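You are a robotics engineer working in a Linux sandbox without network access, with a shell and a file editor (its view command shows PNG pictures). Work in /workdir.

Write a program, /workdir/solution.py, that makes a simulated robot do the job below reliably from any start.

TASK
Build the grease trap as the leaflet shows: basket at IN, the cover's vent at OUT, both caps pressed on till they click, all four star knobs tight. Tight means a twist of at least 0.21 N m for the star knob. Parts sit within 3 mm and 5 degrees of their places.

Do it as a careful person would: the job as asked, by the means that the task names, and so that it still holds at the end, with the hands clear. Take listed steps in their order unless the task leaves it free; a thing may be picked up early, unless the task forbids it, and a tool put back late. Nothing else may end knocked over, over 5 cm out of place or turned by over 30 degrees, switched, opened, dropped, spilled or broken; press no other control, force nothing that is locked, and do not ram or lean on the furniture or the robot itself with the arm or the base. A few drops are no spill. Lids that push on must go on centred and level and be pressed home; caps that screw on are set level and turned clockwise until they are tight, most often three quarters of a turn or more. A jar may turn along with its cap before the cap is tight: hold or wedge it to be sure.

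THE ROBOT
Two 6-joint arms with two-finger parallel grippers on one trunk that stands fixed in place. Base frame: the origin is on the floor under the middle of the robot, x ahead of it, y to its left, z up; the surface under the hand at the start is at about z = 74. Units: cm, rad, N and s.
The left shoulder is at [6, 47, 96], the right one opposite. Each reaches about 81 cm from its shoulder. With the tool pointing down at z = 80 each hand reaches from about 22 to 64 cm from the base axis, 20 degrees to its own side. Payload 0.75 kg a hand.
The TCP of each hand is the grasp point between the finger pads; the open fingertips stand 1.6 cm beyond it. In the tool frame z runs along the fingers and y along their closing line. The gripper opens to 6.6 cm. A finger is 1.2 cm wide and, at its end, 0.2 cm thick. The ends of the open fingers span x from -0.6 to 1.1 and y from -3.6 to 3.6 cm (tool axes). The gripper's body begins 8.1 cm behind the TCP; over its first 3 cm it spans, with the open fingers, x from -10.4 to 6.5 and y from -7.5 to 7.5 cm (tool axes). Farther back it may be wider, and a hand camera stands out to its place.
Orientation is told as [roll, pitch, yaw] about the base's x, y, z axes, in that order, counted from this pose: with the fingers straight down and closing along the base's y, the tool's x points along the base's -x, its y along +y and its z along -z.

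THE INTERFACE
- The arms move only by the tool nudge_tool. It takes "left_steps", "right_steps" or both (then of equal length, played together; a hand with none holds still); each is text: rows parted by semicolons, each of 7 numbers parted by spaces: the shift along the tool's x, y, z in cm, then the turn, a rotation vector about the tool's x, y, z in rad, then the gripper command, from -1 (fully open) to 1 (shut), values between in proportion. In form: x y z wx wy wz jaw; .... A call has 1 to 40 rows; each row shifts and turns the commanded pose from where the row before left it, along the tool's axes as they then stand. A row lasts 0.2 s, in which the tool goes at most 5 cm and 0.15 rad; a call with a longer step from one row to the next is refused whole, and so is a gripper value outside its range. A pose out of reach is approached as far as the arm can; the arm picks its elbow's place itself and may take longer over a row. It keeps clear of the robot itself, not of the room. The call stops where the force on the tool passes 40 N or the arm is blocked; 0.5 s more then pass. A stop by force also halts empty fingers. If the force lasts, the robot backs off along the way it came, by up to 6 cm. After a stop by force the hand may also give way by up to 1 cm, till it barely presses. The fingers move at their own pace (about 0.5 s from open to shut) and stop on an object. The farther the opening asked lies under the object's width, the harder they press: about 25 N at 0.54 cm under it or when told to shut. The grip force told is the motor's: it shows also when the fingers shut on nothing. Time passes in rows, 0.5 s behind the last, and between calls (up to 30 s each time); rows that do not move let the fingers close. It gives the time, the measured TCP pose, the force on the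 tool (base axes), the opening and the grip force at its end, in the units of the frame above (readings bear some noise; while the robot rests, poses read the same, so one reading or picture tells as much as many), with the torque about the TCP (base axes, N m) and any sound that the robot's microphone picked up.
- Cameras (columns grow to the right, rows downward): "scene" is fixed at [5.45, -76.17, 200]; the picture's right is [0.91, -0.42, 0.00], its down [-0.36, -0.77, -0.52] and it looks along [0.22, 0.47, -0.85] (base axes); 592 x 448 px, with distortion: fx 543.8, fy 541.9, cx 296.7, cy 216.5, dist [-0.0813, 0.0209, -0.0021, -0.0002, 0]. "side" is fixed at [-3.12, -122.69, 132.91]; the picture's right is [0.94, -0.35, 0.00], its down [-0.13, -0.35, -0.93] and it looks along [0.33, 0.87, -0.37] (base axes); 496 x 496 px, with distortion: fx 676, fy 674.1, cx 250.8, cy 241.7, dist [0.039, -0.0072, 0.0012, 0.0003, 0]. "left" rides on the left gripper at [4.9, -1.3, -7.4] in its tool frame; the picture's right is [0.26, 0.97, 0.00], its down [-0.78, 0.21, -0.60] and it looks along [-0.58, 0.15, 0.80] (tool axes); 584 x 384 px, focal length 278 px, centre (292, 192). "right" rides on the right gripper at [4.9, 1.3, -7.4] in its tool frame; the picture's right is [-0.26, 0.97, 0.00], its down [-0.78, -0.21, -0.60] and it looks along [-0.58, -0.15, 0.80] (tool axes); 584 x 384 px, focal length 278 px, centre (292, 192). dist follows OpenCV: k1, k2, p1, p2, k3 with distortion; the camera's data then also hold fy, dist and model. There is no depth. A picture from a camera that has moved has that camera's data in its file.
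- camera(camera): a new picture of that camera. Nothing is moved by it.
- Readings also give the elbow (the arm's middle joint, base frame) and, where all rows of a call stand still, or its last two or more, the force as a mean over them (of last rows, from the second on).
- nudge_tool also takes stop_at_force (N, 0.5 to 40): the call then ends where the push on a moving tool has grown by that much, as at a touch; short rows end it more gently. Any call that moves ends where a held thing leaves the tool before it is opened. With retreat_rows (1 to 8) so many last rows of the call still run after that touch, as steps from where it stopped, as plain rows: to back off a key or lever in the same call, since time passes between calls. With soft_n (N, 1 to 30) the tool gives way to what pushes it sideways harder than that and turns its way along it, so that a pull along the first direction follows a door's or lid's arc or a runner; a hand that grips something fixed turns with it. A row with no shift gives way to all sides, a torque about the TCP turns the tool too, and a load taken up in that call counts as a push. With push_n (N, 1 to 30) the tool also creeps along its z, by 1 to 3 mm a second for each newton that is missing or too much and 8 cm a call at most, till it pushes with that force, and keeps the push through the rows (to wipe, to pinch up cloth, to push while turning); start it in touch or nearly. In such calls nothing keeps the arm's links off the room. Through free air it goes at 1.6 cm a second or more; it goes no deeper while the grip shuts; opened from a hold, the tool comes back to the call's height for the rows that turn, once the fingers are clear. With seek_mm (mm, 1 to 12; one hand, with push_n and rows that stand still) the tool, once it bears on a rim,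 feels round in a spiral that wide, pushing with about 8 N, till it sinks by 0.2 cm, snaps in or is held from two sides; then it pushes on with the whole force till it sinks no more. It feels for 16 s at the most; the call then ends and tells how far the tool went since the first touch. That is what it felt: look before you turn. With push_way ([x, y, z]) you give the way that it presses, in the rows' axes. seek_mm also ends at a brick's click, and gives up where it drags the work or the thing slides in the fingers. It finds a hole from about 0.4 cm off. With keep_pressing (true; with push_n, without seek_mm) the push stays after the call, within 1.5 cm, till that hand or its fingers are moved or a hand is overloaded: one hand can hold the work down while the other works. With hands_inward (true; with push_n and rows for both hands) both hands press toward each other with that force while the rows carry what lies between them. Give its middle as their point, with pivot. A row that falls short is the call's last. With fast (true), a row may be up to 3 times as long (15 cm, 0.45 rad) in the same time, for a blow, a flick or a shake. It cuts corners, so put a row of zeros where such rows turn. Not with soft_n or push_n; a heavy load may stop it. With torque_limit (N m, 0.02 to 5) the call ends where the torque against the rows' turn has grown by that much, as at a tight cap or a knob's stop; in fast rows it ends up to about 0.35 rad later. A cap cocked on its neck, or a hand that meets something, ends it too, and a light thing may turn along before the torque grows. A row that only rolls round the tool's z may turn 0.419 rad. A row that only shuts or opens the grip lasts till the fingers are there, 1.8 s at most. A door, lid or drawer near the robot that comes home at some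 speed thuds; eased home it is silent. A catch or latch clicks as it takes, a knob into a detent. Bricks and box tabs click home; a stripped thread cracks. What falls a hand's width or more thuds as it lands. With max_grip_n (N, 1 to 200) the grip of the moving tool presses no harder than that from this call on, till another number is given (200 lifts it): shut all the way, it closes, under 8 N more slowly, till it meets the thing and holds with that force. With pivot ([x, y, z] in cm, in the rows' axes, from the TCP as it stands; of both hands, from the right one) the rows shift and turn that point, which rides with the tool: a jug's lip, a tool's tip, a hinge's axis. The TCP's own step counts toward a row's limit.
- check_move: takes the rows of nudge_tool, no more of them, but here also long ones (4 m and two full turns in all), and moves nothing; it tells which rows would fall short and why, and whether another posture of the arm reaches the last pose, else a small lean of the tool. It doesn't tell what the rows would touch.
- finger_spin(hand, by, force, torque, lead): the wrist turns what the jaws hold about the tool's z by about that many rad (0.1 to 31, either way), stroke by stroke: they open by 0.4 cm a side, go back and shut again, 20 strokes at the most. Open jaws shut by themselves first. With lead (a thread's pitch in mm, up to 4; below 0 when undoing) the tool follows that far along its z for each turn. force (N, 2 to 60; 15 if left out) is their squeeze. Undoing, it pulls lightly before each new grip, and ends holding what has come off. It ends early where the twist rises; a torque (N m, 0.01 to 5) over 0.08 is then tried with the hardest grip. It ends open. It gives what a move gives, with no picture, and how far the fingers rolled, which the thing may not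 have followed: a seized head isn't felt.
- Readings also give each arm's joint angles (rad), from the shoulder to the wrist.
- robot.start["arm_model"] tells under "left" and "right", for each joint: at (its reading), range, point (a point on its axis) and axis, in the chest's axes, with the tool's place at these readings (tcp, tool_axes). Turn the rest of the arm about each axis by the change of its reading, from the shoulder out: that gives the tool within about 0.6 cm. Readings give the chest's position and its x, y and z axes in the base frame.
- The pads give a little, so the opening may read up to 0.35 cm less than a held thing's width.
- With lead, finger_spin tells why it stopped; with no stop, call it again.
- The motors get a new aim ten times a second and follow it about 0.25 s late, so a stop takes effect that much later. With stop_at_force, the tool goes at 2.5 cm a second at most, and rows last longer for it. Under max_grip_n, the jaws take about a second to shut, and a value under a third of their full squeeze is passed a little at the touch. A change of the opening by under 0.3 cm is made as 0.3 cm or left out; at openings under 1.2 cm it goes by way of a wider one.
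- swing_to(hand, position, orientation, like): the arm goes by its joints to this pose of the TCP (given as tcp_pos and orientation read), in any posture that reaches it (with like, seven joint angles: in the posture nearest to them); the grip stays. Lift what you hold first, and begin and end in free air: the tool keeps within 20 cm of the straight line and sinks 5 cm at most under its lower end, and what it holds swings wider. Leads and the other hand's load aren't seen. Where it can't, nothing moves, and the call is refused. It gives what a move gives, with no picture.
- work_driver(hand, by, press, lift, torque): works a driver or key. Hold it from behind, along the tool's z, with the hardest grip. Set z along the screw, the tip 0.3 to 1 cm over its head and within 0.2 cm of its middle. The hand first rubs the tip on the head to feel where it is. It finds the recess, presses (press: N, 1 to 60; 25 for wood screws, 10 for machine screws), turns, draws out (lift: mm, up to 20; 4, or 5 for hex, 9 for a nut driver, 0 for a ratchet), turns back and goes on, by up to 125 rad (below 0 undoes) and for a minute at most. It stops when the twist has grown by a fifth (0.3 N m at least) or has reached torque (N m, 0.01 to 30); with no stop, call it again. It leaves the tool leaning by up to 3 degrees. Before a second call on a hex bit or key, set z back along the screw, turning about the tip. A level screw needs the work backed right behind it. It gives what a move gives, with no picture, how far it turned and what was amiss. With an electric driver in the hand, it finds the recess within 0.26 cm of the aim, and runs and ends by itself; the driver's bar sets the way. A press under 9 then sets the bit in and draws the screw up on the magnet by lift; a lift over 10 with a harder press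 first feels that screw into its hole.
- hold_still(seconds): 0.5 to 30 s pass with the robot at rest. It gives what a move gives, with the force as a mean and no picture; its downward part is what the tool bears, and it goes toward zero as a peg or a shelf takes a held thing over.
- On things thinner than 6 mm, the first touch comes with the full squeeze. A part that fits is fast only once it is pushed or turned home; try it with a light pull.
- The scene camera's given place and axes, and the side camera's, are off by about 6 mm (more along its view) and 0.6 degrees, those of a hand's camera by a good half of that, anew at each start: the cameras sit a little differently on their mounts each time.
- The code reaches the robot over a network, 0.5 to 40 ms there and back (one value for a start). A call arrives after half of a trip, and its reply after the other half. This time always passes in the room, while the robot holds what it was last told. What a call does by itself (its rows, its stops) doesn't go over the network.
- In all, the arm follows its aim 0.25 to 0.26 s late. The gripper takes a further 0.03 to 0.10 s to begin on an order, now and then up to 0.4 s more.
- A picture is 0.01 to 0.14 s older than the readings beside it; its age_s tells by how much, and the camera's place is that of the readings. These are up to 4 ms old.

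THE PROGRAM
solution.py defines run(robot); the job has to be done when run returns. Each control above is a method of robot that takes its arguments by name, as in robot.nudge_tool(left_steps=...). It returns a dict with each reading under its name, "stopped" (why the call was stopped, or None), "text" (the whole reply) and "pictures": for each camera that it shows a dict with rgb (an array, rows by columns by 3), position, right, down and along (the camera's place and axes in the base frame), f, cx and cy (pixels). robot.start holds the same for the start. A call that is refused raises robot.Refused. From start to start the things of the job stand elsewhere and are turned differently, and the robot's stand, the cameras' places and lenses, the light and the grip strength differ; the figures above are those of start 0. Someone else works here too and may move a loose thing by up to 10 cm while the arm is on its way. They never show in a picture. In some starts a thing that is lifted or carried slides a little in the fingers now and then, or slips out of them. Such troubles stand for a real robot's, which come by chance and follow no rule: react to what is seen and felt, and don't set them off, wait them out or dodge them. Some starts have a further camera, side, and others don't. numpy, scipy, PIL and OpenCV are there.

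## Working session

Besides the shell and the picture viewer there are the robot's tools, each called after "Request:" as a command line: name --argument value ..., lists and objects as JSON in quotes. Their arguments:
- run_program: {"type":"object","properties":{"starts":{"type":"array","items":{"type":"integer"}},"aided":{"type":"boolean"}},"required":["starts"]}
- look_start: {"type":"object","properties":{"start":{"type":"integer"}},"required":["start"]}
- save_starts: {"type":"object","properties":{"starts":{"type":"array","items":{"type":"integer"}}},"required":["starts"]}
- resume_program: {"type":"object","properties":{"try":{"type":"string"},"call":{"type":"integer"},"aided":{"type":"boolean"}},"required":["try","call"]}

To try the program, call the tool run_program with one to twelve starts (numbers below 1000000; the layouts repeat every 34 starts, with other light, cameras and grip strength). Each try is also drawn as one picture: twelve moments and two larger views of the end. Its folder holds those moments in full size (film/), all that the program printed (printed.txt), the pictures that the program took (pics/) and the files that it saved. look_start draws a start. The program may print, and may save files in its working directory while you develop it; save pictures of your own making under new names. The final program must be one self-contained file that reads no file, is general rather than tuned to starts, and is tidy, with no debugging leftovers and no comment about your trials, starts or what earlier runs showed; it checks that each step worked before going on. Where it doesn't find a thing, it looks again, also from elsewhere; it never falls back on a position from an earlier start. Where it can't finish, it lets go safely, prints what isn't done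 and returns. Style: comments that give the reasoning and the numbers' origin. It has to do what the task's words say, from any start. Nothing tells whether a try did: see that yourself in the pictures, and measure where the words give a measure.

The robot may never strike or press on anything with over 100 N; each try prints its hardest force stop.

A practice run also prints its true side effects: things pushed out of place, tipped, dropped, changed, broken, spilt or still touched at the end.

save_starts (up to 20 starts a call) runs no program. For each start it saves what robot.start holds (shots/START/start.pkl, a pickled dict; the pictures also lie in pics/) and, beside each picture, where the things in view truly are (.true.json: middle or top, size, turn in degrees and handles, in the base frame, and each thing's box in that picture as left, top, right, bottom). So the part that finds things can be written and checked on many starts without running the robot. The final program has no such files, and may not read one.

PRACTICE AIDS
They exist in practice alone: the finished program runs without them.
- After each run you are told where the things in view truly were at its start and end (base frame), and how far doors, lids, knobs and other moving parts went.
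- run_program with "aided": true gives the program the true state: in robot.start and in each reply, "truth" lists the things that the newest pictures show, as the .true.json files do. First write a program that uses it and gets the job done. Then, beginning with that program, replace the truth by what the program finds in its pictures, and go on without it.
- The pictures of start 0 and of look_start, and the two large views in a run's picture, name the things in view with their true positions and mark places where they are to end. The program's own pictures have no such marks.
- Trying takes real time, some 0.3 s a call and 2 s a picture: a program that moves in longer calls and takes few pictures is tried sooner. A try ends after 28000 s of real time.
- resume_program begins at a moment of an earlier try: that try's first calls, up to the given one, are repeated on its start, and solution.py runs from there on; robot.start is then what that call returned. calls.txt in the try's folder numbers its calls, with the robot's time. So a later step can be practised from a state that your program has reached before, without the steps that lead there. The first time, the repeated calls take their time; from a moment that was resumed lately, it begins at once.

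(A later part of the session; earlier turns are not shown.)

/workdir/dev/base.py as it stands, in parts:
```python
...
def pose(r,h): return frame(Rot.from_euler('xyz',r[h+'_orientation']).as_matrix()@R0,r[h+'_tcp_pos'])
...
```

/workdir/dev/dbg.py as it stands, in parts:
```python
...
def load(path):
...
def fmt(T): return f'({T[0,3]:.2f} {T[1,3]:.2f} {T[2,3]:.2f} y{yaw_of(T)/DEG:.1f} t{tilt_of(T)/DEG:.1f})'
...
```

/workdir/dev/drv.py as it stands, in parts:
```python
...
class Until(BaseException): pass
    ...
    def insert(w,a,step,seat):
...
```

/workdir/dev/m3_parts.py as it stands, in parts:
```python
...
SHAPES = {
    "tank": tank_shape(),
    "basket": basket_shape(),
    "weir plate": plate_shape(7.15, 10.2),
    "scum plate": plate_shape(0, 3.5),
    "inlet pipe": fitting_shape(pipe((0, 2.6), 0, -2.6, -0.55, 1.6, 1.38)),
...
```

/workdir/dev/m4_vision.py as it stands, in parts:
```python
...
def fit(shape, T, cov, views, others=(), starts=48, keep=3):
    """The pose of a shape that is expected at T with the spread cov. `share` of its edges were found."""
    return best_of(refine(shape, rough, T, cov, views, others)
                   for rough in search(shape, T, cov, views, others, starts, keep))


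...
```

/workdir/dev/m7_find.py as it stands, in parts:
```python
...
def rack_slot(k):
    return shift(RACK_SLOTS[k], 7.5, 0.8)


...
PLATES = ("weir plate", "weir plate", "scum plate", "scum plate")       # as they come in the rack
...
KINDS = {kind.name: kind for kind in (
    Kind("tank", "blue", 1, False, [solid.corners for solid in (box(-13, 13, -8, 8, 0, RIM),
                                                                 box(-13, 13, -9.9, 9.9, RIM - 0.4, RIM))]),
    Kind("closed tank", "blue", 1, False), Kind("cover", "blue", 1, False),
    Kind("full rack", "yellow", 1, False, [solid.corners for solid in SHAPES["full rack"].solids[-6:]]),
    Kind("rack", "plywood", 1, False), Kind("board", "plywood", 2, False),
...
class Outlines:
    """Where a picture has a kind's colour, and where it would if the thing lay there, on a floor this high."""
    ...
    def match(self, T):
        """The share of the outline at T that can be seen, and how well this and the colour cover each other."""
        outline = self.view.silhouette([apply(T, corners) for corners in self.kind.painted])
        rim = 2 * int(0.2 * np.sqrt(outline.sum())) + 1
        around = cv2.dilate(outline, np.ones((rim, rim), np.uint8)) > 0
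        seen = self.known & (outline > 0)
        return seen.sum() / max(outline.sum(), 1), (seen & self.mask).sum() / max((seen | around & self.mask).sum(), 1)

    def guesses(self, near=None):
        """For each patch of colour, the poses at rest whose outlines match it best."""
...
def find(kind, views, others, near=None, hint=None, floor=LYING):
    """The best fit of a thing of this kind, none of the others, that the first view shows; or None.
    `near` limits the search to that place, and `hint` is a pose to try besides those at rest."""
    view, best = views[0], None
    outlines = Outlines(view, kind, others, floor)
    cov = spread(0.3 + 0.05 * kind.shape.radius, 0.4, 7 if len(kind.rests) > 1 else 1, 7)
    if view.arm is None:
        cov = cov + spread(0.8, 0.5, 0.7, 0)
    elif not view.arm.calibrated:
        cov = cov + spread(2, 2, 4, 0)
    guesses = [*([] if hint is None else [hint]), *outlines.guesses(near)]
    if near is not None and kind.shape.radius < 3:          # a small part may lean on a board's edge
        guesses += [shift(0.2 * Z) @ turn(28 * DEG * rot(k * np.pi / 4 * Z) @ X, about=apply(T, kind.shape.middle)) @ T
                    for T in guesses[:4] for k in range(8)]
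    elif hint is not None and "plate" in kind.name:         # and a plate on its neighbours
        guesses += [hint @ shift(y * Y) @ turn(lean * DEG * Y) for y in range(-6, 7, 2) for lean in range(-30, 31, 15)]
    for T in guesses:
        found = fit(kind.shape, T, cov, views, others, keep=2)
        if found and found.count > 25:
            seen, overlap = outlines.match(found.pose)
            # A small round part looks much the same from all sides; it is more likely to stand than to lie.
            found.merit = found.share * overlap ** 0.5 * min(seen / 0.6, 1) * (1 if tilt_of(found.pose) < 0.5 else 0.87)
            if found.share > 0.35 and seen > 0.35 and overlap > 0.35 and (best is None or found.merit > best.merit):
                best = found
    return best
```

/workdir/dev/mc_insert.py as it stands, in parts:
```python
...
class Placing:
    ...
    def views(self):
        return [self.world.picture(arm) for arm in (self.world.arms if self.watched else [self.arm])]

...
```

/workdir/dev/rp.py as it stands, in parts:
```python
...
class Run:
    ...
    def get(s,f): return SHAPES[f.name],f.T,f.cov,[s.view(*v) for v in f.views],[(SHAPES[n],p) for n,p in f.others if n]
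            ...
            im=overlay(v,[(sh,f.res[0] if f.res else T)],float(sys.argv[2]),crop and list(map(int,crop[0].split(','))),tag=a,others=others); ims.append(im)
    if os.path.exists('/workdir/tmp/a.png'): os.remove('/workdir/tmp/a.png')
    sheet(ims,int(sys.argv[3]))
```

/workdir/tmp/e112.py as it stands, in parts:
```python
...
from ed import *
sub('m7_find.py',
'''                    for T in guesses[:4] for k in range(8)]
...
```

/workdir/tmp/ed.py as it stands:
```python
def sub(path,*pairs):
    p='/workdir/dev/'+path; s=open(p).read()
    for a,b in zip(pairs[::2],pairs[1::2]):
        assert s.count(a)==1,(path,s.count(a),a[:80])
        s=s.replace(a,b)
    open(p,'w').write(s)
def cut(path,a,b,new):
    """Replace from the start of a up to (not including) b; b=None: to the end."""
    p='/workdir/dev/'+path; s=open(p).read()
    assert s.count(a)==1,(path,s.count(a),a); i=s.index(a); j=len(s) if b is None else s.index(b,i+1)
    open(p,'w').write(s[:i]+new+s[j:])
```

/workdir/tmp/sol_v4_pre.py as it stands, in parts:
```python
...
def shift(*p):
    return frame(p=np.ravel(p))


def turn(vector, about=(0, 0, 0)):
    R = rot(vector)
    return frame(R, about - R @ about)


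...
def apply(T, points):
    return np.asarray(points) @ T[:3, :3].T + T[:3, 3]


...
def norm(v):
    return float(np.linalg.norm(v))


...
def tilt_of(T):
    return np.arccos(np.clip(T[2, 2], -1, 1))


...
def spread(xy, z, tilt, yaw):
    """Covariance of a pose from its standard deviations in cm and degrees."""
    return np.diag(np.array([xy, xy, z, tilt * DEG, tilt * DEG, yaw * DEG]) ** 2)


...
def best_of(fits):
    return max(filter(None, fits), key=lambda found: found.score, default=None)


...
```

```bash
cd /workdir && export OMP_NUM_THREADS=1 && grep -n "RACK_SLOTS" dev/m3_parts.py && sed -n '/^def fit(/,$p' dev/m4_vision.py && cat > tmp/t136.py <<'EOF'
import sys; sys.path.insert(0,'/workdir/dev')
from rp import *
cases=eval(sys.argv[1])
for s,n in cases:
    R=Run(f'061_start{s}'); F=[f for f in R.fits if f.n==n and 'plate' in f.name]
    f=F[0]; sh,T,cov,views,others=R.get(f); kind=KINDS[f.name]; near=apply(T,sh.middle)
    rack=[p for sh_,p in others if sh_ is SHAPES['rack']][0]
    tr=[t for t in f.truth if t['name']==f.name]
    err=lambda P:min((apply(P,sh.middle)-t['centre'] for t in tr),key=norm)
    print('####',s,n,f.name,'hint',fmt(T),[(np.round(apply(inv(rack),np.array(t['centre'])),1),t['tilt']) for t in tr],'hint in rack',fmt(inv(rack)@T))
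    t0=time.time(); C=[]
    O=[Outlines(v,kind,others) for v in views]
    G=[('hint',T)]+[(f'g{i}',g) for i,o in enumerate(O) for g in o.guesses(near)]
    G+=[('lean',T@shift(0,y,0)@turn(a*DEG*Y)) for y in range(-6,7,2) for a in (-30,-15,0,15,30)]
    G+=[('slot',rack@rack_slot(k)@shift(x,y,z)@turn(a*DEG*Y)) for k in range(4) for x,z,a in ((0,0,0),(0,0,6),(0,0,-6),(1.8,0,-15),(-1.8,0,15),(1.8,0,15),(-1.8,0,-15),(1,1.2,22),(-1,1.2,-22)) for y in (-2,0,2)]
    for tag,g in G:
        r=fit(sh,g,spread(0.3+0.05*sh.radius,0.4,7,7),views,others,keep=2)
        if r:
            m=np.array([o.match(r.pose) for o in O]); C.append((r.share*m[0,1]**0.5*min(m[0,0]/0.6,1),tag,r,m))
    C.sort(key=lambda c:-c[0])
    for c,tag,r,m in C[:3]: print('  %.2f'%c,tag,'share %.2f n%d'%(r.share,r.count),m.ravel(),fmt(inv(rack)@r.pose),'E',err(r.pose))
    c,tag,r,m=min(C,key=lambda c:norm(err(c[2].pose))); print('  nearest %.2f'%c,tag,'share %.2f n%d'%(r.share,r.count),m.ravel(),fmt(inv(rack)@r.pose),'E',err(r.pose))
    print(len(G),'%.1fs'%(time.time()-t0))
EOF
(python tmp/t136.py "[(11,122),(11,157),(12,98),(12,106),(12,126)]" > tmp/o1.txt 2>&1 &) ; python tmp/t136.py "[(12,189),(12,205),(13,98),(13,121),(16,105)]" > tmp/o2.txt 2>&1; sleep 5; cat tmp/o1.txt tmp/o2.txt
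```

```text
95:    solids += [box(x + s * 0.4, x + s * 0.8, -0.5, 15.5, 0.8, 2.8) for x in RACK_SLOTS for s in BOTH]
102:RACK_SLOTS = (-10.55, -6.95, -3.35, 0.25)
def fit(shape, T, cov, views, others=(), starts=48, keep=3):
    """The pose of a shape that is expected at T with the spread cov. `share` of its edges were found."""
    return best_of(refine(shape, rough, T, cov, views, others)
                   for rough in search(shape, T, cov, views, others, starts, keep))


def best_of(fits):
    return max(filter(None, fits), key=lambda found: found.score, default=None)
#### 11 122 scum plate hint (61.89 -39.03 74.92 y-93.9 t1.4) [(array([-3.6,  7.7,  6.9]), 6), (array([-1.5,  7.6,  8. ]), 21)] hint in rack (0.36 7.99 0.92 y0.1 t1.4)
  0.22 slot share 0.67 n258 [0.2  0.95 0.02 0.  ] (0.62 7.40 1.53 y-0.1 t22.6) E [-0.14  0.19 -0.84]
  0.21 slot share 0.67 n261 [0.2  0.94 0.02 0.  ] (0.60 7.40 1.51 y-0.0 t22.5) E [-0.14  0.2  -0.85]
  0.21 slot share 0.67 n261 [0.2  0.94 0.02 0.  ] (0.60 7.40 1.51 y-0.0 t22.5) E [-0.14  0.2  -0.85]
  nearest 0.02 slot share 0.69 n240 [0.04 0.13 0.03 0.37] (-3.42 7.54 0.64 y0.0 t3.2) E [-0.16  0.21 -0.17]
148 5.0s
#### 11 157 scum plate hint (61.89 -39.03 74.92 y-93.9 t1.4) [(array([-3.6,  7.7,  6.9]), 6), (array([-1.5,  7.6,  8. ]), 21)] hint in rack (0.36 7.99 0.92 y0.1 t1.4)
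  0.23 slot share 0.68 n262 [0.21 0.95 0.02 0.  ] (0.59 7.41 1.47 y-0.0 t22.5) E [-0.15  0.2  -0.89]
  0.23 slot share 0.68 n262 [0.21 0.95 0.02 0.  ] (0.59 7.41 1.47 y-0.0 t22.5) E [-0.15  0.2  -0.89]
  0.23 slot share 0.67 n262 [0.21 0.95 0.02 0.  ] (0.59 7.42 1.47 y-0.0 t22.5) E [-0.15  0.21 -0.89]
  nearest 0.02 slot share 0.70 n244 [0.05 0.15 0.03 0.39] (-3.43 7.52 0.60 y0.0 t3.1) E [-0.17  0.22 -0.21]
148 4.7s
#### 12 98 weir plate hint (62.11 -32.34 74.99 y-90.8 t0.8) [(array([-11.4,   7.9,   6.9]), 6), (array([-9.3,  7.8,  8. ]), 21)] hint in rack (-6.98 7.52 0.99 y-0.6 t0.8)
  0.40 slot share 0.46 n489 [0.75 0.74 0.3  0.  ] (-12.85 7.19 0.75 y-0.0 t5.6) E [-0.65  0.83 -0.08]
  0.36 slot share 0.44 n456 [0.75 0.68 0.33 0.  ] (-12.87 5.65 0.77 y0.1 t5.7) E [-2.23  0.85 -0.06]
  0.35 slot share 0.61 n359 [0.4  0.78 0.03 0.02] (-10.57 7.48 0.75 y-0.1 t5.2) E [-0.34 -0.31 -0.07]
  nearest 0.23 slot share 0.58 n347 [0.29 0.68 0.03 0.02] (-11.16 7.58 0.76 y0.1 t0.6) E [-0.3  -0.2  -0.04]
148 5.9s
#### 12 106 weir plate hint (62.11 -28.77 74.80 y-90.2 t0.0) [(array([-11.4,   7.9,   6.9]), 6), (array([-9.3,  7.8,  8. ]), 21)] hint in rack (-10.55 7.50 0.80 y0.0 t0.0)
  0.17 slot share 0.26 n428 [0.97 0.43 0.33 0.  ] (-9.08 5.47 0.70 y-0.0 t1.6) E [-2.38 -0.07 -1.2 ]
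  0.17 slot share 0.58 n498 [0.31 0.34 0.11 0.06] (-6.63 7.58 2.38 y-0.2 t21.8) E [-0.26 -0.43  0.04]
  0.17 slot share 0.58 n490 [0.29 0.36 0.11 0.  ] (-6.54 7.57 2.07 y-0.2 t22.3) E [-0.27 -0.47 -0.29]
  nearest 0.04 slot share 0.53 n283 [0.14 0.11 0.03 0.3 ] (-10.49 7.59 0.96 y0.0 t5.6) E [-0.3  -0.35  0.13]
144 6.0s
#### 12 126 weir plate hint (62.37 -28.48 75.05 y-90.3 t5.0) [(array([-10.9,   8.9,   6.9]), 0), (array([-6.8,  9. ,  6.9]), 6)] hint in rack (-10.84 7.76 1.05 y-0.1 t5.0)
  0.34 slot share 0.51 n372 [0.61 0.43 0.09 0.66] (-5.11 8.70 0.45 y-0.5 t10.3) E [-0.38 -0.63 -0.45]
  0.34 slot share 0.51 n372 [0.61 0.43 0.09 0.66] (-5.11 8.70 0.45 y-0.5 t10.3) E [-0.38 -0.63 -0.45]
  0.23 slot share 0.74 n305 [0.23 0.67 0.02 0.34] (-10.02 8.52 0.83 y-0.7 t2.6) E [-0.38 -0.63  0.02]
  nearest 0.10 slot share 0.72 n422 [0.11 0.6  0.06 0.76] (-7.41 8.69 0.78 y-0.6 t7.4) E [-0.34 -0.2  -0.07]
144 6.0s
#### 12 189 weir plate hint (62.21 -28.12 74.77 y89.9 t0.3) [(array([-35. ,  -9.5,   6.5]), 0), (array([-6.8,  9. ,  6.9]), 6)] hint in rack (-11.21 7.60 0.77 y-179.9 t0.3)
  0.14 slot share 0.68 n478 [0.17 0.52 0.1  0.75] (-7.40 8.63 0.76 y-0.7 t7.2) E [-0.38 -0.2  -0.08]
  0.14 slot share 0.68 n478 [0.17 0.52 0.1  0.75] (-7.40 8.62 0.77 y-0.7 t7.2) E [-0.38 -0.2  -0.08]
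  0.14 slot share 0.68 n478 [0.17 0.51 0.1  0.75] (-7.40 8.61 0.76 y-0.7 t7.2) E [-0.38 -0.2  -0.08]
  nearest 0.13 slot share 0.67 n503 [0.17 0.51 0.1  0.75] (-7.48 8.62 0.76 y-0.8 t7.7) E [-0.38 -0.16 -0.09]
144 6.0s
#### 12 205 weir plate hint (61.88 -28.33 73.78 y89.5 t1.2) [(array([-35. ,  -9.5,   6.5]), 0), (array([-6.8,  9. ,  6.9]), 6)] hint in rack (-10.99 7.27 -0.22 y179.7 t1.2)
  0.13 slot share 0.49 n500 [0.67 0.07 0.08 0.52] (-5.15 8.73 2.27 y-0.4 t9.6) E [-0.36 -0.67  1.38]
  0.12 slot share 0.43 n484 [0.37 0.19 0.12 0.44] (-4.55 8.82 0.76 y-0.5 t15.9) E [-0.36 -0.62 -0.28]
  0.12 slot share 0.43 n484 [0.37 0.19 0.12 0.44] (-4.55 8.82 0.76 y-0.5 t15.9) E [-0.36 -0.62 -0.28]
  nearest 0.10 slot share 0.62 n486 [0.12 0.55 0.09 0.44] (-7.51 8.61 0.77 y-1.0 t7.8) E [-0.37 -0.15 -0.09]
144 5.7s
#### 13 98 scum plate hint (51.69 -37.28 75.12 y-88.3 t1.6) [(array([-3.8,  7.8,  6.9]), 6), (array([-2.5,  8.4,  6.8]), 13)] hint in rack (-1.35 7.54 1.12 y2.9 t1.6)
  0.73 slot share 0.83 n259 [0.59 0.8  0.02 0.46] (-5.11 8.35 -0.12 y-0.3 t2.5) E [ 0.49  1.01 -0.93]
  0.73 slot share 0.83 n259 [0.59 0.8  0.02 0.46] (-5.11 8.35 -0.12 y-0.3 t2.5) E [ 0.49  1.01 -0.93]
  0.70 slot share 0.74 n226 [0.61 0.87 0.   0.  ] (-5.12 7.54 -0.14 y-0.1 t2.4) E [-0.28  1.03 -0.94]
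  nearest 0.27 hint share 0.56 n359 [0.33 0.75 0.03 0.82] (-1.11 8.20 0.94 y0.3 t13.7) E [-0.24  0.01  0.07]
144 5.0s
#### 13 121 scum plate hint (51.79 -34.78 74.68 y-91.4 t2.7) [(array([-3.8,  7.9,  6.9]), 6), (array([-3. ,  8.5,  6.8]), 10)] hint in rack (-3.85 7.59 0.68 y-0.2 t2.7)
  0.03 slot share 0.55 n227 [0.06 0.38 0.05 0.12] (-0.28 7.78 1.19 y0.3 t19.9) E [-0.4  -0.62  0.12]
  0.03 slot share 0.55 n227 [0.06 0.38 0.05 0.12] (-0.28 7.78 1.19 y0.3 t19.9) E [-0.4  -0.62  0.12]
  0.03 slot share 0.52 n253 [0.06 0.42 0.17 0.41] (0.03 8.22 1.25 y0.2 t19.2) E [-0.26 -0.97  0.21]
  nearest 0.02 slot share 0.47 n305 [0.04 0.61 0.14 0.51] (-3.22 8.15 0.56 y-0.1 t3.6) E [ 0.31 -0.25 -0.25]
144 5.5s
#### 16 105 weir plate hint (53.10 -17.00 75.00 y-90.2 t2.2) [(array([-10.4,   7.4,   6.9]), 0), (array([-7.2,  5.7,  6.9]), 4)] hint in rack (-6.81 7.99 1.00 y0.2 t2.2)
  0.57 slot share 0.63 n492 [0.7  0.82 0.3  0.15] (-8.35 5.38 0.80 y0.2 t2.9) E [-0.27  0.85 -0.01]
  0.57 slot share 0.63 n462 [0.63 0.82 0.27 0.17] (-8.06 5.37 0.84 y-0.0 t2.1) E [-0.16  0.71  0.04]
  0.56 slot share 0.63 n460 [0.63 0.81 0.28 0.17] (-8.05 5.37 0.84 y-0.0 t2.0) E [-0.17  0.7   0.04]
  nearest 0.00 slot share 0.77 n254 [0. 0. 0. 0.] (-10.53 7.28 0.87 y0.3 t1.0) E [0.01 0.15 0.07]
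144 6.7s
```

```bash
cd /workdir && export OMP_NUM_THREADS=1 && ls runs/*/fits.pkl | wc -l && cat > tmp/t137.py <<'EOF'
import sys; sys.path.insert(0,'/workdir/dev')
from rp import *
out=[]
for p in sorted(glob.glob('/workdir/runs/0[3-5]*/fits.pkl')):
    name=p.split('/')[-2]
    if name[:3]=='059': continue
    try:
        f=open(p,'rb'); seen=set()
        while 1:
            d=pickle.load(f)
            if 'new' in d: continue
            if 'plate' in d['name'] and d['by']=='recognise' and d['n'] not in seen:
                seen.add(d['n']); out.append((d['res'][1] if d['res'] else 0,name,d['n'],d['name']))
    except EOFError: pass
    except Exception as e: print(name,e)
out.sort(); print(len(out)); print([(round(a,2),b,c,d[:4]) for a,b,c,d in out[:25]]); print(np.percentile([o[0] for o in out],[1,5,25,50,75]))
EOF
python tmp/t137.py; cat runs/0[45]*/out.txt | awk '/ take /{n=$4" "$5} / took /{print n,$3}' | grep -E "plate" | awk '{print $3}' | sort -n | uniq -c | tr '\n' ';'
```

```text
143
296
[(np.float64(0.07), '057_start260', 137, 'weir'), (np.float64(0.43), '057_start265', 218, 'weir'), (np.float64(0.54), '053_start246', 177, 'weir'), (np.float64(0.54), '046_start176', 207, 'scum'), (np.float64(0.55), '057_start260', 170, 'weir'), (np.float64(0.55), '057_start260', 178, 'weir'), (np.float64(0.55), '053_start246', 114, 'weir'), (np.float64(0.56), '035_start111', 209, 'scum'), (np.float64(0.56), '057_start260', 154, 'weir'), (np.float64(0.56), '053_start270', 112, 'weir'), (np.float64(0.57), '037_start114', 203, 'scum'), (np.float64(0.57), '057_start260', 162, 'weir'), (np.float64(0.57), '053_start246', 209, 'scum'), (np.float64(0.57), '057_start260', 194, 'weir'), (np.float64(0.57), '046_start184', 212, 'weir'), (np.float64(0.58), '045_start181', 178, 'weir'),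 (np.float64(0.58), '053_start270', 182, 'weir'), (np.float64(0.58), '057_start260', 186, 'weir'), (np.float64(0.58), '057_start265', 143, 'weir'), (np.float64(0.59), '049_start231', 121, 'weir'), (np.float64(0.59), '053_start270', 211, 'scum'), (np.float64(0.59), '053_start269', 237, 'scum'), (np.float64(0.6), '045_start181', 211, 'scum'), (np.float64(0.6), '057_start266', 181, 'weir'), (np.float64(0.6), '057_start266', 117, 'weir')]
[0.54 0.58 0.68 0.74 0.79]
     45 0.29;    105 0.3;     41 0.31;     23 0.32;      4 0.33;
```

```bash
cd /workdir && export OMP_NUM_THREADS=1 && cat > tmp/e120.py <<'EOF'
import sys; sys.path.insert(0,'/workdir/tmp')
from ed import *
sub('m7_find.py','''    elif hint is not None and "plate" in kind.name:         # and a plate on its neighbours
        guesses += [hint @ shift(y * Y) @ turn(lean * DEG * Y) for y in range(-6, 7, 2) for lean in range(-30, 31, 15)]
''','')
s=open('/workdir/dev/m7_find.py').read()
s+='''

def find_in_rack(shape, views, others, rack, hint):
    """A plate that has slipped back stands in a slot or between two, or leans on a neighbour. The neighbours hide
    its colour, so the edges alone decide, among the fits that are neither sunk into the rack nor its twin."""
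    stances = [shift(x, y, z) @ turn(lean * DEG * Y) for y in (-2, 0, 2) for x, z, lean in (
        (0, 0, 0), (0, 0, 6), (0, 0, -6), (1.8, 0, 15), (1.8, 0, -15), (1, 1.2, 22), (-1, 1.2, -22))]
    guesses = [hint, *(rack @ rack_slot(k) @ stance for k in range(len(PLATES)) for stance in stances)]
    twins = [apply(T, shape.middle) for other, T in others if other is shape]
    fits = [fit(shape, T, spread(0.7, 0.4, 6, 6), views, others, keep=2)
            for T in guesses if norm((T - hint)[:2, 3]) < 9]
    return max((found for found in fits if found and found.count > 150 and found.pose[2, 3] > hint_floor(rack)
                and all(norm(apply(found.pose, shape.middle) - twin) > 1.0 for twin in twins)),
               key=lambda found: found.share, default=None)
'''.replace('hint_floor(rack)','rack[2, 3] + 0.3')
open('/workdir/dev/m7_find.py','w').write(s)
EOF
python tmp/e120.py && cat > tmp/t138.py <<'EOF'
import sys; sys.path.insert(0,'/workdir/dev')
from rp import *
for run,n in eval(sys.argv[1]):
    R=Run(run); F=[f for f in R.fits if f.n==n and 'plate' in f.name]
    f=F[0]; sh,T,cov,views,others=R.get(f); kind=KINDS[f.name]; near=apply(T,sh.middle)
    rack=[p for sh_,p in others if sh_ is SHAPES['rack']][0]
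    tr=[t for t in f.truth if t['name']==f.name]
    def d(r):
        if not r: return None
        t=min(tr,key=lambda t:norm(apply(r.pose,sh.middle)-t['centre']))
        return '%.2f n%d t%.0f E%s T%d'%(r.share,r.count,tilt_of(r.pose)/DEG,apply(r.pose,sh.middle)-t['centre'],t['tilt'])
    t0=time.time()
    print(run,n,f.name[:4],'hint',d(fit(sh,T,cov,views,others)),'| rack',d(find_in_rack(sh,views,others,rack,T)),'| find',d(find(kind,views,others,near,T) or find(kind,views[::-1],others,near)),'%.0fs'%(time.time()-t0),flush=True)
EOF
(python tmp/t138.py "[('061_start11',n) for n in (122,157,173,181)]+[('061_start12',n) for n in (98,106,126,189,205,224)]+[('061_start15',122),('061_start16',105),('061_start14',109)]" > tmp/o1.txt 2>&1 &) ; python tmp/t138.py "[('061_start13',n) for n in (98,106,121,180)]+[('059_start%d'%s,n) for s,n in ((1,100),(2,104),(3,105),(4,99),(6,103),(6,122))]+[('057_start265',218),('057_start260',137),('057_start260',154),('053_start246',177)]" > tmp/o2.txt 2>&1; sleep 8; cat tmp/o1.txt tmp/o2.txt
```

```text
061_start11 122 scum hint 0.35 n241 t2 E[ 1.15 -1.43 -1.3 ] T21 | rack 0.79 n202 t2 E[-0.09  3.23 -0.22] T6 | find None 2s
061_start11 157 scum hint 0.39 n257 t4 E[ 1.15 -1.85 -1.26] T21 | rack 0.80 n198 t2 E[-0.16  3.19 -0.23] T6 | find None 2s
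061_start11 173 scum hint 0.82 n329 t6 E[-0.16  0.29 -0.33] T6 | rack 0.82 n329 t6 E[-0.16  0.29 -0.33] T6 | find None 3s
061_start11 181 scum hint 0.30 n399 t25 E[-5.46  0.76 -0.71] T21 | rack 0.76 n337 t21 E[-0.13  0.24 -0.36] T21 | find None 2s
061_start12 98 weir hint 0.34 n457 t1 E[-0.58 -2.82 -0.44] T21 | rack 0.91 n159 t2 E[-0.22 -6.19 -1.14] T21 | find 0.60 n359 t5 E[-0.34 -0.31 -0.07] T6 3s
061_start12 106 weir hint 0.42 n338 t7 E[-0.35 -0.5   0.14] T6 | rack 0.66 n206 t0 E[-0.2  -5.98 -1.04] T21 | find None 2s
061_start12 126 weir hint 0.59 n267 t1 E[-0.97  0.31  0.95] T0 | rack 0.74 n305 t3 E[-0.35 -0.63  0.02] T0 | find None 2s
061_start12 189 weir hint 0.44 n417 t2 E[-1.77  4.36 -1.03] T6 | rack 0.75 n184 t1 E[-0.54 -3.56  0.01] T6 | find None 2s
061_start12 205 weir hint 0.41 n411 t2 E[-1.11  4.32 -1.15] T6 | rack 0.64 n473 t7 E[-0.36 -0.2  -0.08] T6 | find None 2s
061_start12 224 weir hint 0.44 n461 t1 E[-1.01  6.02 -0.47] T6 | rack 0.68 n447 t7 E[-0.36 -0.22 -0.07] T6 | find None 2s
061_start15 122 scum hint 0.32 n347 t2 E[ 0.06 -3.62  0.64] T2 | rack 0.90 n157 t3 E[-0.14  3.68  0.03] T2 | find None 3s
061_start16 105 weir hint 0.56 n467 t4 E[ 2.49  0.12 -0.05] T4 | rack 0.89 n169 t1 E[ 1.85 -3.98 -0.04] T4 | find 0.78 n456 t4 E[ 0.14  0.13 -0.04] T4 3s
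061_start14 109 weir hint 0.83 n415 t1 E[ 0.5  -0.74 -0.17] T0 | rack 0.82 n416 t1 E[ 0.5  -0.74 -0.17] T0 | find 0.82 n416 t1 E[ 0.5  -0.74 -0.17] T0 2s
061_start13 98 scum hint 0.36 n358 t1 E[-0.32 -1.07  0.77] T13 | rack 0.89 n168 t10 E[-0.17  4.13  0.26] T6 | find None 2s
061_start13 106 scum hint 0.53 n228 t3 E[-0.36 -0.1  -0.14] T6 | rack 0.78 n163 t2 E[-0.18  6.57  0.11] T6 | find None 3s
061_start13 121 scum hint 0.51 n299 t4 E[-0.46 -0.21 -0.22] T6 | rack 0.90 n198 t3 E[-0.07  2.66 -0.11] T6 | find None 3s
061_start13 180 scum hint 0.44 n297 t5 E[-1.09 -0.63 -1.23] T90 | rack 0.90 n154 t10 E[-0.26  1.85 -1.26] T90 | find None 3s
059_start1 100 weir hint 0.29 n464 t3 E[-1.17  0.77  0.25] T6 | rack 0.71 n236 t7 E[ 2.25 -1.75  0.15] T6 | find 0.56 n506 t84 E[-0.11 -0.38 -0.21] T86 2s
059_start2 104 scum hint 0.39 n350 t1 E[ 0.58 -2.96  0.31] T0 | rack 0.84 n152 t8 E[0.35 1.61 0.36] T0 | find 0.38 n333 t91 E[-1.02  2.32  0.34] T90 3s
059_start3 105 weir hint 0.54 n377 t1 E[ 0.32 -0.07  0.27] T5 | rack 0.71 n152 t3 E[-0.42 -4.21 -0.06] T0 | find 0.54 n384 t3 E[ 0.75 -0.07 -0.09] T5 2s
059_start4 99 scum hint 0.05 n308 t0 E[2.24 1.71 5.5 ] T86 | rack 0.46 n226 t7 E[-0.4   7.28  0.21] T0 | find 0.53 n293 t85 E[1.45 0.57 0.33] T86 0s
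059_start6 103 scum hint 0.49 n278 t2 E[ 4.04  0.36 -0.66] T9 | rack 0.76 n234 t1 E[-0.52  3.41  0.47] T0 | find None 3s
059_start6 122 scum hint 0.40 n242 t4 E[ 3.03  0.68 -0.04] T13 | rack 0.62 n257 t6 E[-0.14  0.39  0.72] T0 | find None 3s
057_start265 218 weir hint 0.43 n458 t1 E[ 0.31 -0.02 -0.08] T0 | rack 0.48 n261 t1 E[-0.19 -7.31  0.04] T0 | find 0.44 n469 t1 E[ 0.31 -0.03 -0.08] T0 3s
057_start260 137 weir hint 0.07 n463 t1 E[0.3  5.95 4.13] T78 | rack 0.31 n361 t12 E[-1.31  5.6  -0.48] T6 | find 0.60 n579 t72 E[-0.05  0.15 -0.15] T78 1s
057_start260 154 weir hint 0.56 n487 t76 E[-0.16 -0.05  0.23] T78 | rack 0.56 n486 t76 E[-0.16 -0.05  0.23] T78 | find 0.56 n487 t76 E[-0.16 -0.05  0.23] T78 0s
053_start246 177 weir hint 0.54 n451 t0 E[ 0.07 -0.07  0.36] T0 | rack 0.63 n228 t8 E[ 0.16 -4.54  0.53] T0 | find None 3s
```

```bash
cd /workdir && export OMP_NUM_THREADS=1 && grep -n "score" dev/m4_vision.py | head && python - <<'EOF'
import sys; sys.path.insert(0,'/workdir/tmp')
from ed import *
sub('m7_find.py','if other is shape]','if any(other is SHAPES[name] for name in PLATES)]','key=lambda found: found.share, default=None)','key=lambda found: found.score, default=None)')
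EOF
(python tmp/t138.py "[('061_start11',n) for n in (122,157,173,181)]+[('061_start12',n) for n in (98,106,126,189,205,224)]+[('061_start15',122),('061_start16',105),('061_start14',109)]" > tmp/o1.txt 2>&1 &) ; python tmp/t138.py "[('061_start13',n) for n in (98,106,121,180)]+[('059_start%d'%s,n) for s,n in ((1,100),(2,104),(3,105),(4,99),(6,103),(6,122))]+[('057_start265',218),('057_start260',137),('057_start260',154),('053_start246',177)]" > tmp/o2.txt 2>&1; sleep 8; cat tmp/o1.txt tmp/o2.txt
```

```text
169:    score = np.minimum(near, 1).sum(1) - 2 * ((steps @ prior) * steps).sum(1)
171:    for k in np.argsort(-score):
200:                           score=len(J) * (share - 0.25) - off @ prior @ off)
210:    return max(filter(None, fits), key=lambda found: found.score, default=None)
061_start11 122 scum hint 0.35 n241 t2 E[ 1.15 -1.43 -1.3 ] T21 | rack 0.68 n266 t10 E[-0.01  1.59 -0.06] T6 | find None 2s
061_start11 157 scum hint 0.39 n257 t4 E[ 1.15 -1.85 -1.26] T21 | rack 0.70 n268 t10 E[-0.04  1.56 -0.11] T6 | find None 2s
061_start11 173 scum hint 0.82 n329 t6 E[-0.16  0.29 -0.33] T6 | rack 0.82 n329 t6 E[-0.16  0.29 -0.33] T6 | find None 3s
061_start11 181 scum hint 0.30 n399 t25 E[-5.46  0.76 -0.71] T21 | rack 0.76 n333 t21 E[-0.13  0.24 -0.34] T21 | find None 2s
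061_start12 98 weir hint 0.34 n457 t1 E[-0.58 -2.82 -0.44] T21 | rack 0.59 n409 t22 E[-0.67 -0.16 -1.4 ] T21 | find 0.60 n359 t5 E[-0.34 -0.31 -0.07] T6 3s
061_start12 106 weir hint 0.42 n338 t7 E[-0.35 -0.5   0.14] T6 | rack 0.59 n496 t22 E[-0.26 -0.41  0.05] T21 | find None 3s
061_start12 126 weir hint 0.59 n267 t1 E[-0.97  0.31  0.95] T0 | rack 0.73 n422 t7 E[-0.35 -0.2  -0.07] T6 | find None 3s
061_start12 189 weir hint 0.44 n417 t2 E[-1.77  4.36 -1.03] T6 | rack 0.68 n480 t7 E[-0.37 -0.19 -0.08] T6 | find None 3s
061_start12 205 weir hint 0.41 n411 t2 E[-1.11  4.32 -1.15] T6 | rack 0.63 n525 t8 E[-0.38 -0.14 -0.09] T6 | find None 3s
061_start12 224 weir hint 0.44 n461 t1 E[-1.01  6.02 -0.47] T6 | rack 0.67 n482 t8 E[-0.37 -0.16 -0.09] T6 | find None 2s
061_start15 122 scum hint 0.32 n347 t2 E[ 0.06 -3.62  0.64] T2 | rack 0.77 n212 t8 E[0.48 4.23 0.07] T2 | find None 3s
061_start16 105 weir hint 0.56 n467 t4 E[ 2.49  0.12 -0.05] T4 | rack 0.79 n450 t4 E[ 0.11  0.14 -0.05] T4 | find 0.78 n456 t4 E[ 0.14  0.13 -0.04] T4 3s
061_start14 109 weir hint 0.83 n415 t1 E[ 0.5  -0.74 -0.17] T0 | rack 0.82 n416 t1 E[ 0.5  -0.74 -0.17] T0 | find 0.82 n416 t1 E[ 0.5  -0.74 -0.17] T0 2s
061_start13 98 scum hint 0.36 n358 t1 E[-0.32 -1.07  0.77] T13 | rack 0.82 n256 t7 E[0.5  1.39 0.16] T6 | find None 2s
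061_start13 106 scum hint 0.53 n228 t3 E[-0.36 -0.1  -0.14] T6 | rack 0.68 n201 t15 E[-0.2   5.2   0.32] T6 | find None 3s
061_start13 121 scum hint 0.51 n299 t4 E[-0.46 -0.21 -0.22] T6 | rack 0.68 n281 t14 E[ 0.77  1.49 -0.13] T6 | find None 4s
061_start13 180 scum hint 0.44 n297 t5 E[-1.09 -0.63 -1.23] T90 | rack 0.90 n193 t11 E[-0.22  1.68 -1.23] T90 | find None 3s
059_start1 100 weir hint 0.29 n464 t3 E[-1.17  0.77  0.25] T6 | rack 0.54 n526 t28 E[-0.97 -3.35  1.77] T6 | find 0.56 n506 t84 E[-0.11 -0.38 -0.21] T86 2s
059_start2 104 scum hint 0.39 n350 t1 E[ 0.58 -2.96  0.31] T0 | rack 0.79 n224 t9 E[-0.7   1.71  0.37] T0 | find 0.38 n333 t91 E[-1.02  2.32  0.34] T90 3s
059_start3 105 weir hint 0.54 n377 t1 E[ 0.32 -0.07  0.27] T5 | rack 0.63 n491 t4 E[-0.24 -0.42  0.11] T5 | find 0.54 n384 t3 E[ 0.75 -0.07 -0.09] T5 3s
059_start4 99 scum hint 0.05 n308 t0 E[2.24 1.71 5.5 ] T86 | rack 0.45 n277 t9 E[-0.25  7.53  0.2 ] T0 | find 0.53 n293 t85 E[1.45 0.57 0.33] T86 0s
059_start6 103 scum hint 0.49 n278 t2 E[ 4.04  0.36 -0.66] T9 | rack 0.66 n217 t20 E[0.11 4.9  0.82] T0 | find None 3s
059_start6 122 scum hint 0.40 n242 t4 E[ 3.03  0.68 -0.04] T13 | rack 0.60 n264 t2 E[-1.66  0.    0.66] T0 | find None 3s
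057_start265 218 weir hint 0.43 n458 t1 E[ 0.31 -0.02 -0.08] T0 | rack 0.46 n483 t1 E[ 0.31 -0.04 -0.06] T0 | find 0.44 n469 t1 E[ 0.31 -0.03 -0.08] T0 2s
057_start260 137 weir hint 0.07 n463 t1 E[0.3  5.95 4.13] T78 | rack 0.30 n466 t10 E[-1.72  5.62 -0.2 ] T6 | find 0.60 n579 t72 E[-0.05  0.15 -0.15] T78 0s
057_start260 154 weir hint 0.56 n487 t76 E[-0.16 -0.05  0.23] T78 | rack 0.56 n486 t76 E[-0.16 -0.05  0.23] T78 | find 0.56 n487 t76 E[-0.16 -0.05  0.23] T78 0s
053_start246 177 weir hint 0.54 n451 t0 E[ 0.07 -0.07  0.36] T0 | rack 0.54 n451 t0 E[ 0.07 -0.07  0.36] T0 | find None 3s
```

```bash
cd /workdir && export OMP_NUM_THREADS=1 && python - <<'EOF'
import sys; sys.path.insert(0,'/workdir/tmp')
from ed import *
cut('m7_find.py','def find_in_rack',None,'''def find_in_rack(shape, views, others, rack, hint):
    """A plate that has slipped back stands in one of the slots or between two. Its neighbours hide its colour, so
    the edges alone decide, among the fits that neither sink into the rack nor borrow a neighbour's top edge."""
    def is_apart(T):
        return T[2, 3] > rack[2, 3] + 0.3 and all(abs(apply(inv(other) @ T, 12 * Z)[0]) > 1.0 for other in plates)

    plates = [T for other, T in others if any(other is SHAPES[name] for name in PLATES)]
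    stances = [shift(x, y, 0) @ turn(lean * DEG * Y) for y in (-2, 0, 2)
               for x, lean in ((0, 0), (0, 6), (0, -6), (1.8, 12), (1.8, -12))]
    guesses = [hint, *(rack @ rack_slot(k) @ stance for k in range(len(PLATES)) for stance in stances)]
    fits = (fit(shape, T, spread(0.7, 0.4, 6, 6), views, others) for T in guesses if norm((T - hint)[:2, 3]) < 9)
    return best_of(found for found in fits if found and is_apart(found.pose))
''')
EOF
(python tmp/t138.py "[('061_start11',n) for n in (122,157,173,181)]+[('061_start12',n) for n in (98,106,126,189,205,224)]+[('061_start15',122),('061_start16',105),('061_start14',109)]" > tmp/o1.txt 2>&1 &) ; python tmp/t138.py "[('061_start13',n) for n in (98,106,121,180)]+[('059_start%d'%s,n) for s,n in ((1,100),(2,104),(3,105),(4,99),(6,103),(6,122))]+[('057_start265',218),('057_start260',137),('057_start260',154),('053_start246',177)]" > tmp/o2.txt 2>&1; sleep 8; cat tmp/o1.txt tmp/o2.txt
```

```text
061_start11 122 scum hint 0.35 n241 t2 E[ 1.15 -1.43 -1.3 ] T21 | rack 0.77 n214 t6 E[-0.17  0.29 -0.24] T6 | find None 2s
061_start11 157 scum hint 0.39 n257 t4 E[ 1.15 -1.85 -1.26] T21 | rack 0.63 n229 t8 E[-1.83  1.82 -0.2 ] T6 | find None 2s
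061_start11 173 scum hint 0.82 n329 t6 E[-0.16  0.29 -0.33] T6 | rack 0.30 n325 t3 E[-1.77 -1.63 -1.43] T21 | find None 3s
061_start11 181 scum hint 0.30 n399 t25 E[-5.46  0.76 -0.71] T21 | rack 0.41 n331 t4 E[-1.32 -1.58 -1.29] T21 | find None 2s
061_start12 98 weir hint 0.34 n457 t1 E[-0.58 -2.82 -0.44] T21 | rack 0.61 n359 t5 E[-0.34 -0.31 -0.07] T6 | find 0.60 n359 t5 E[-0.34 -0.31 -0.07] T6 3s
061_start12 106 weir hint 0.42 n338 t7 E[-0.35 -0.5   0.14] T6 | rack 0.33 n443 t7 E[-1.59 -2.32 -0.72] T21 | find None 2s
061_start12 126 weir hint 0.59 n267 t1 E[-0.97  0.31  0.95] T0 | rack 0.73 n440 t8 E[-0.35 -0.19 -0.07] T6 | find None 2s
061_start12 189 weir hint 0.44 n417 t2 E[-1.77  4.36 -1.03] T6 | rack 0.68 n480 t7 E[-0.37 -0.19 -0.08] T6 | find None 2s
061_start12 205 weir hint 0.41 n411 t2 E[-1.11  4.32 -1.15] T6 | rack 0.63 n552 t8 E[-0.38 -0.13 -0.09] T6 | find None 2s
061_start12 224 weir hint 0.44 n461 t1 E[-1.01  6.02 -0.47] T6 | rack 0.68 n447 t7 E[-0.36 -0.22 -0.07] T6 | find None 2s
061_start15 122 scum hint 0.32 n347 t2 E[ 0.06 -3.62  0.64] T2 | rack 0.32 n342 t2 E[ 0.07 -3.6   0.38] T2 | find None 3s
061_start16 105 weir hint 0.56 n467 t4 E[ 2.49  0.12 -0.05] T4 | rack 0.79 n450 t4 E[ 0.11  0.14 -0.05] T4 | find 0.78 n456 t4 E[ 0.14  0.13 -0.04] T4 3s
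061_start14 109 weir hint 0.83 n415 t1 E[ 0.5  -0.74 -0.17] T0 | rack 0.82 n416 t1 E[ 0.5  -0.74 -0.17] T0 | find 0.82 n416 t1 E[ 0.5  -0.74 -0.17] T0 2s
061_start13 98 scum hint 0.36 n358 t1 E[-0.32 -1.07  0.77] T13 | rack 0.82 n256 t7 E[0.5  1.39 0.16] T6 | find None 2s
061_start13 106 scum hint 0.53 n228 t3 E[-0.36 -0.1  -0.14] T6 | rack 0.43 n215 t14 E[ 0.13 -0.66 -0.47] T13 | find None 3s
061_start13 121 scum hint 0.51 n299 t4 E[-0.46 -0.21 -0.22] T6 | rack 0.34 n323 t8 E[ 1.57 -1.64  0.13] T10 | find None 3s
061_start13 180 scum hint 0.44 n297 t5 E[-1.09 -0.63 -1.23] T90 | rack 0.34 n199 t14 E[-0.25 -2.   -2.32] T6 | find None 3s
059_start1 100 weir hint 0.29 n464 t3 E[-1.17  0.77  0.25] T6 | rack 0.67 n327 t7 E[ 0.57 -1.74  0.19] T6 | find 0.56 n506 t84 E[-0.11 -0.38 -0.21] T86 2s
059_start2 104 scum hint 0.39 n350 t1 E[ 0.58 -2.96  0.31] T0 | rack 0.39 n350 t1 E[ 0.58 -2.96  0.32] T0 | find 0.38 n333 t91 E[-1.02  2.32  0.34] T90 3s
059_start3 105 weir hint 0.54 n377 t1 E[ 0.32 -0.07  0.27] T5 | rack 0.66 n418 t5 E[-0.34 -0.46 -0.27] T5 | find 0.54 n384 t3 E[ 0.75 -0.07 -0.09] T5 2s
059_start4 99 scum hint 0.05 n308 t0 E[2.24 1.71 5.5 ] T86 | rack 0.45 n277 t9 E[-0.25  7.53  0.2 ] T0 | find 0.53 n293 t85 E[1.45 0.57 0.33] T86 0s
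059_start6 103 scum hint 0.49 n278 t2 E[ 4.04  0.36 -0.66] T9 | rack 0.32 n156 t17 E[-0.13 -3.14 -0.71] T0 | find None 3s
059_start6 122 scum hint 0.40 n242 t4 E[ 3.03  0.68 -0.04] T13 | rack 0.53 n268 t4 E[ 3.63  1.96 -0.72] T13 | find None 3s
057_start265 218 weir hint 0.43 n458 t1 E[ 0.31 -0.02 -0.08] T0 | rack 0.46 n483 t1 E[ 0.31 -0.04 -0.06] T0 | find 0.44 n469 t1 E[ 0.31 -0.03 -0.08] T0 2s
057_start260 137 weir hint 0.07 n463 t1 E[0.3  5.95 4.13] T78 | rack 0.30 n463 t9 E[ 3.29 -1.36  4.69] T78 | find 0.60 n579 t72 E[-0.05  0.15 -0.15] T78 1s
057_start260 154 weir hint 0.56 n487 t76 E[-0.16 -0.05  0.23] T78 | rack None | find 0.56 n487 t76 E[-0.16 -0.05  0.23] T78 0s
053_start246 177 weir hint 0.54 n451 t0 E[ 0.07 -0.07  0.36] T0 | rack 0.54 n451 t0 E[ 0.07 -0.07  0.36] T0 | find None 3s
```

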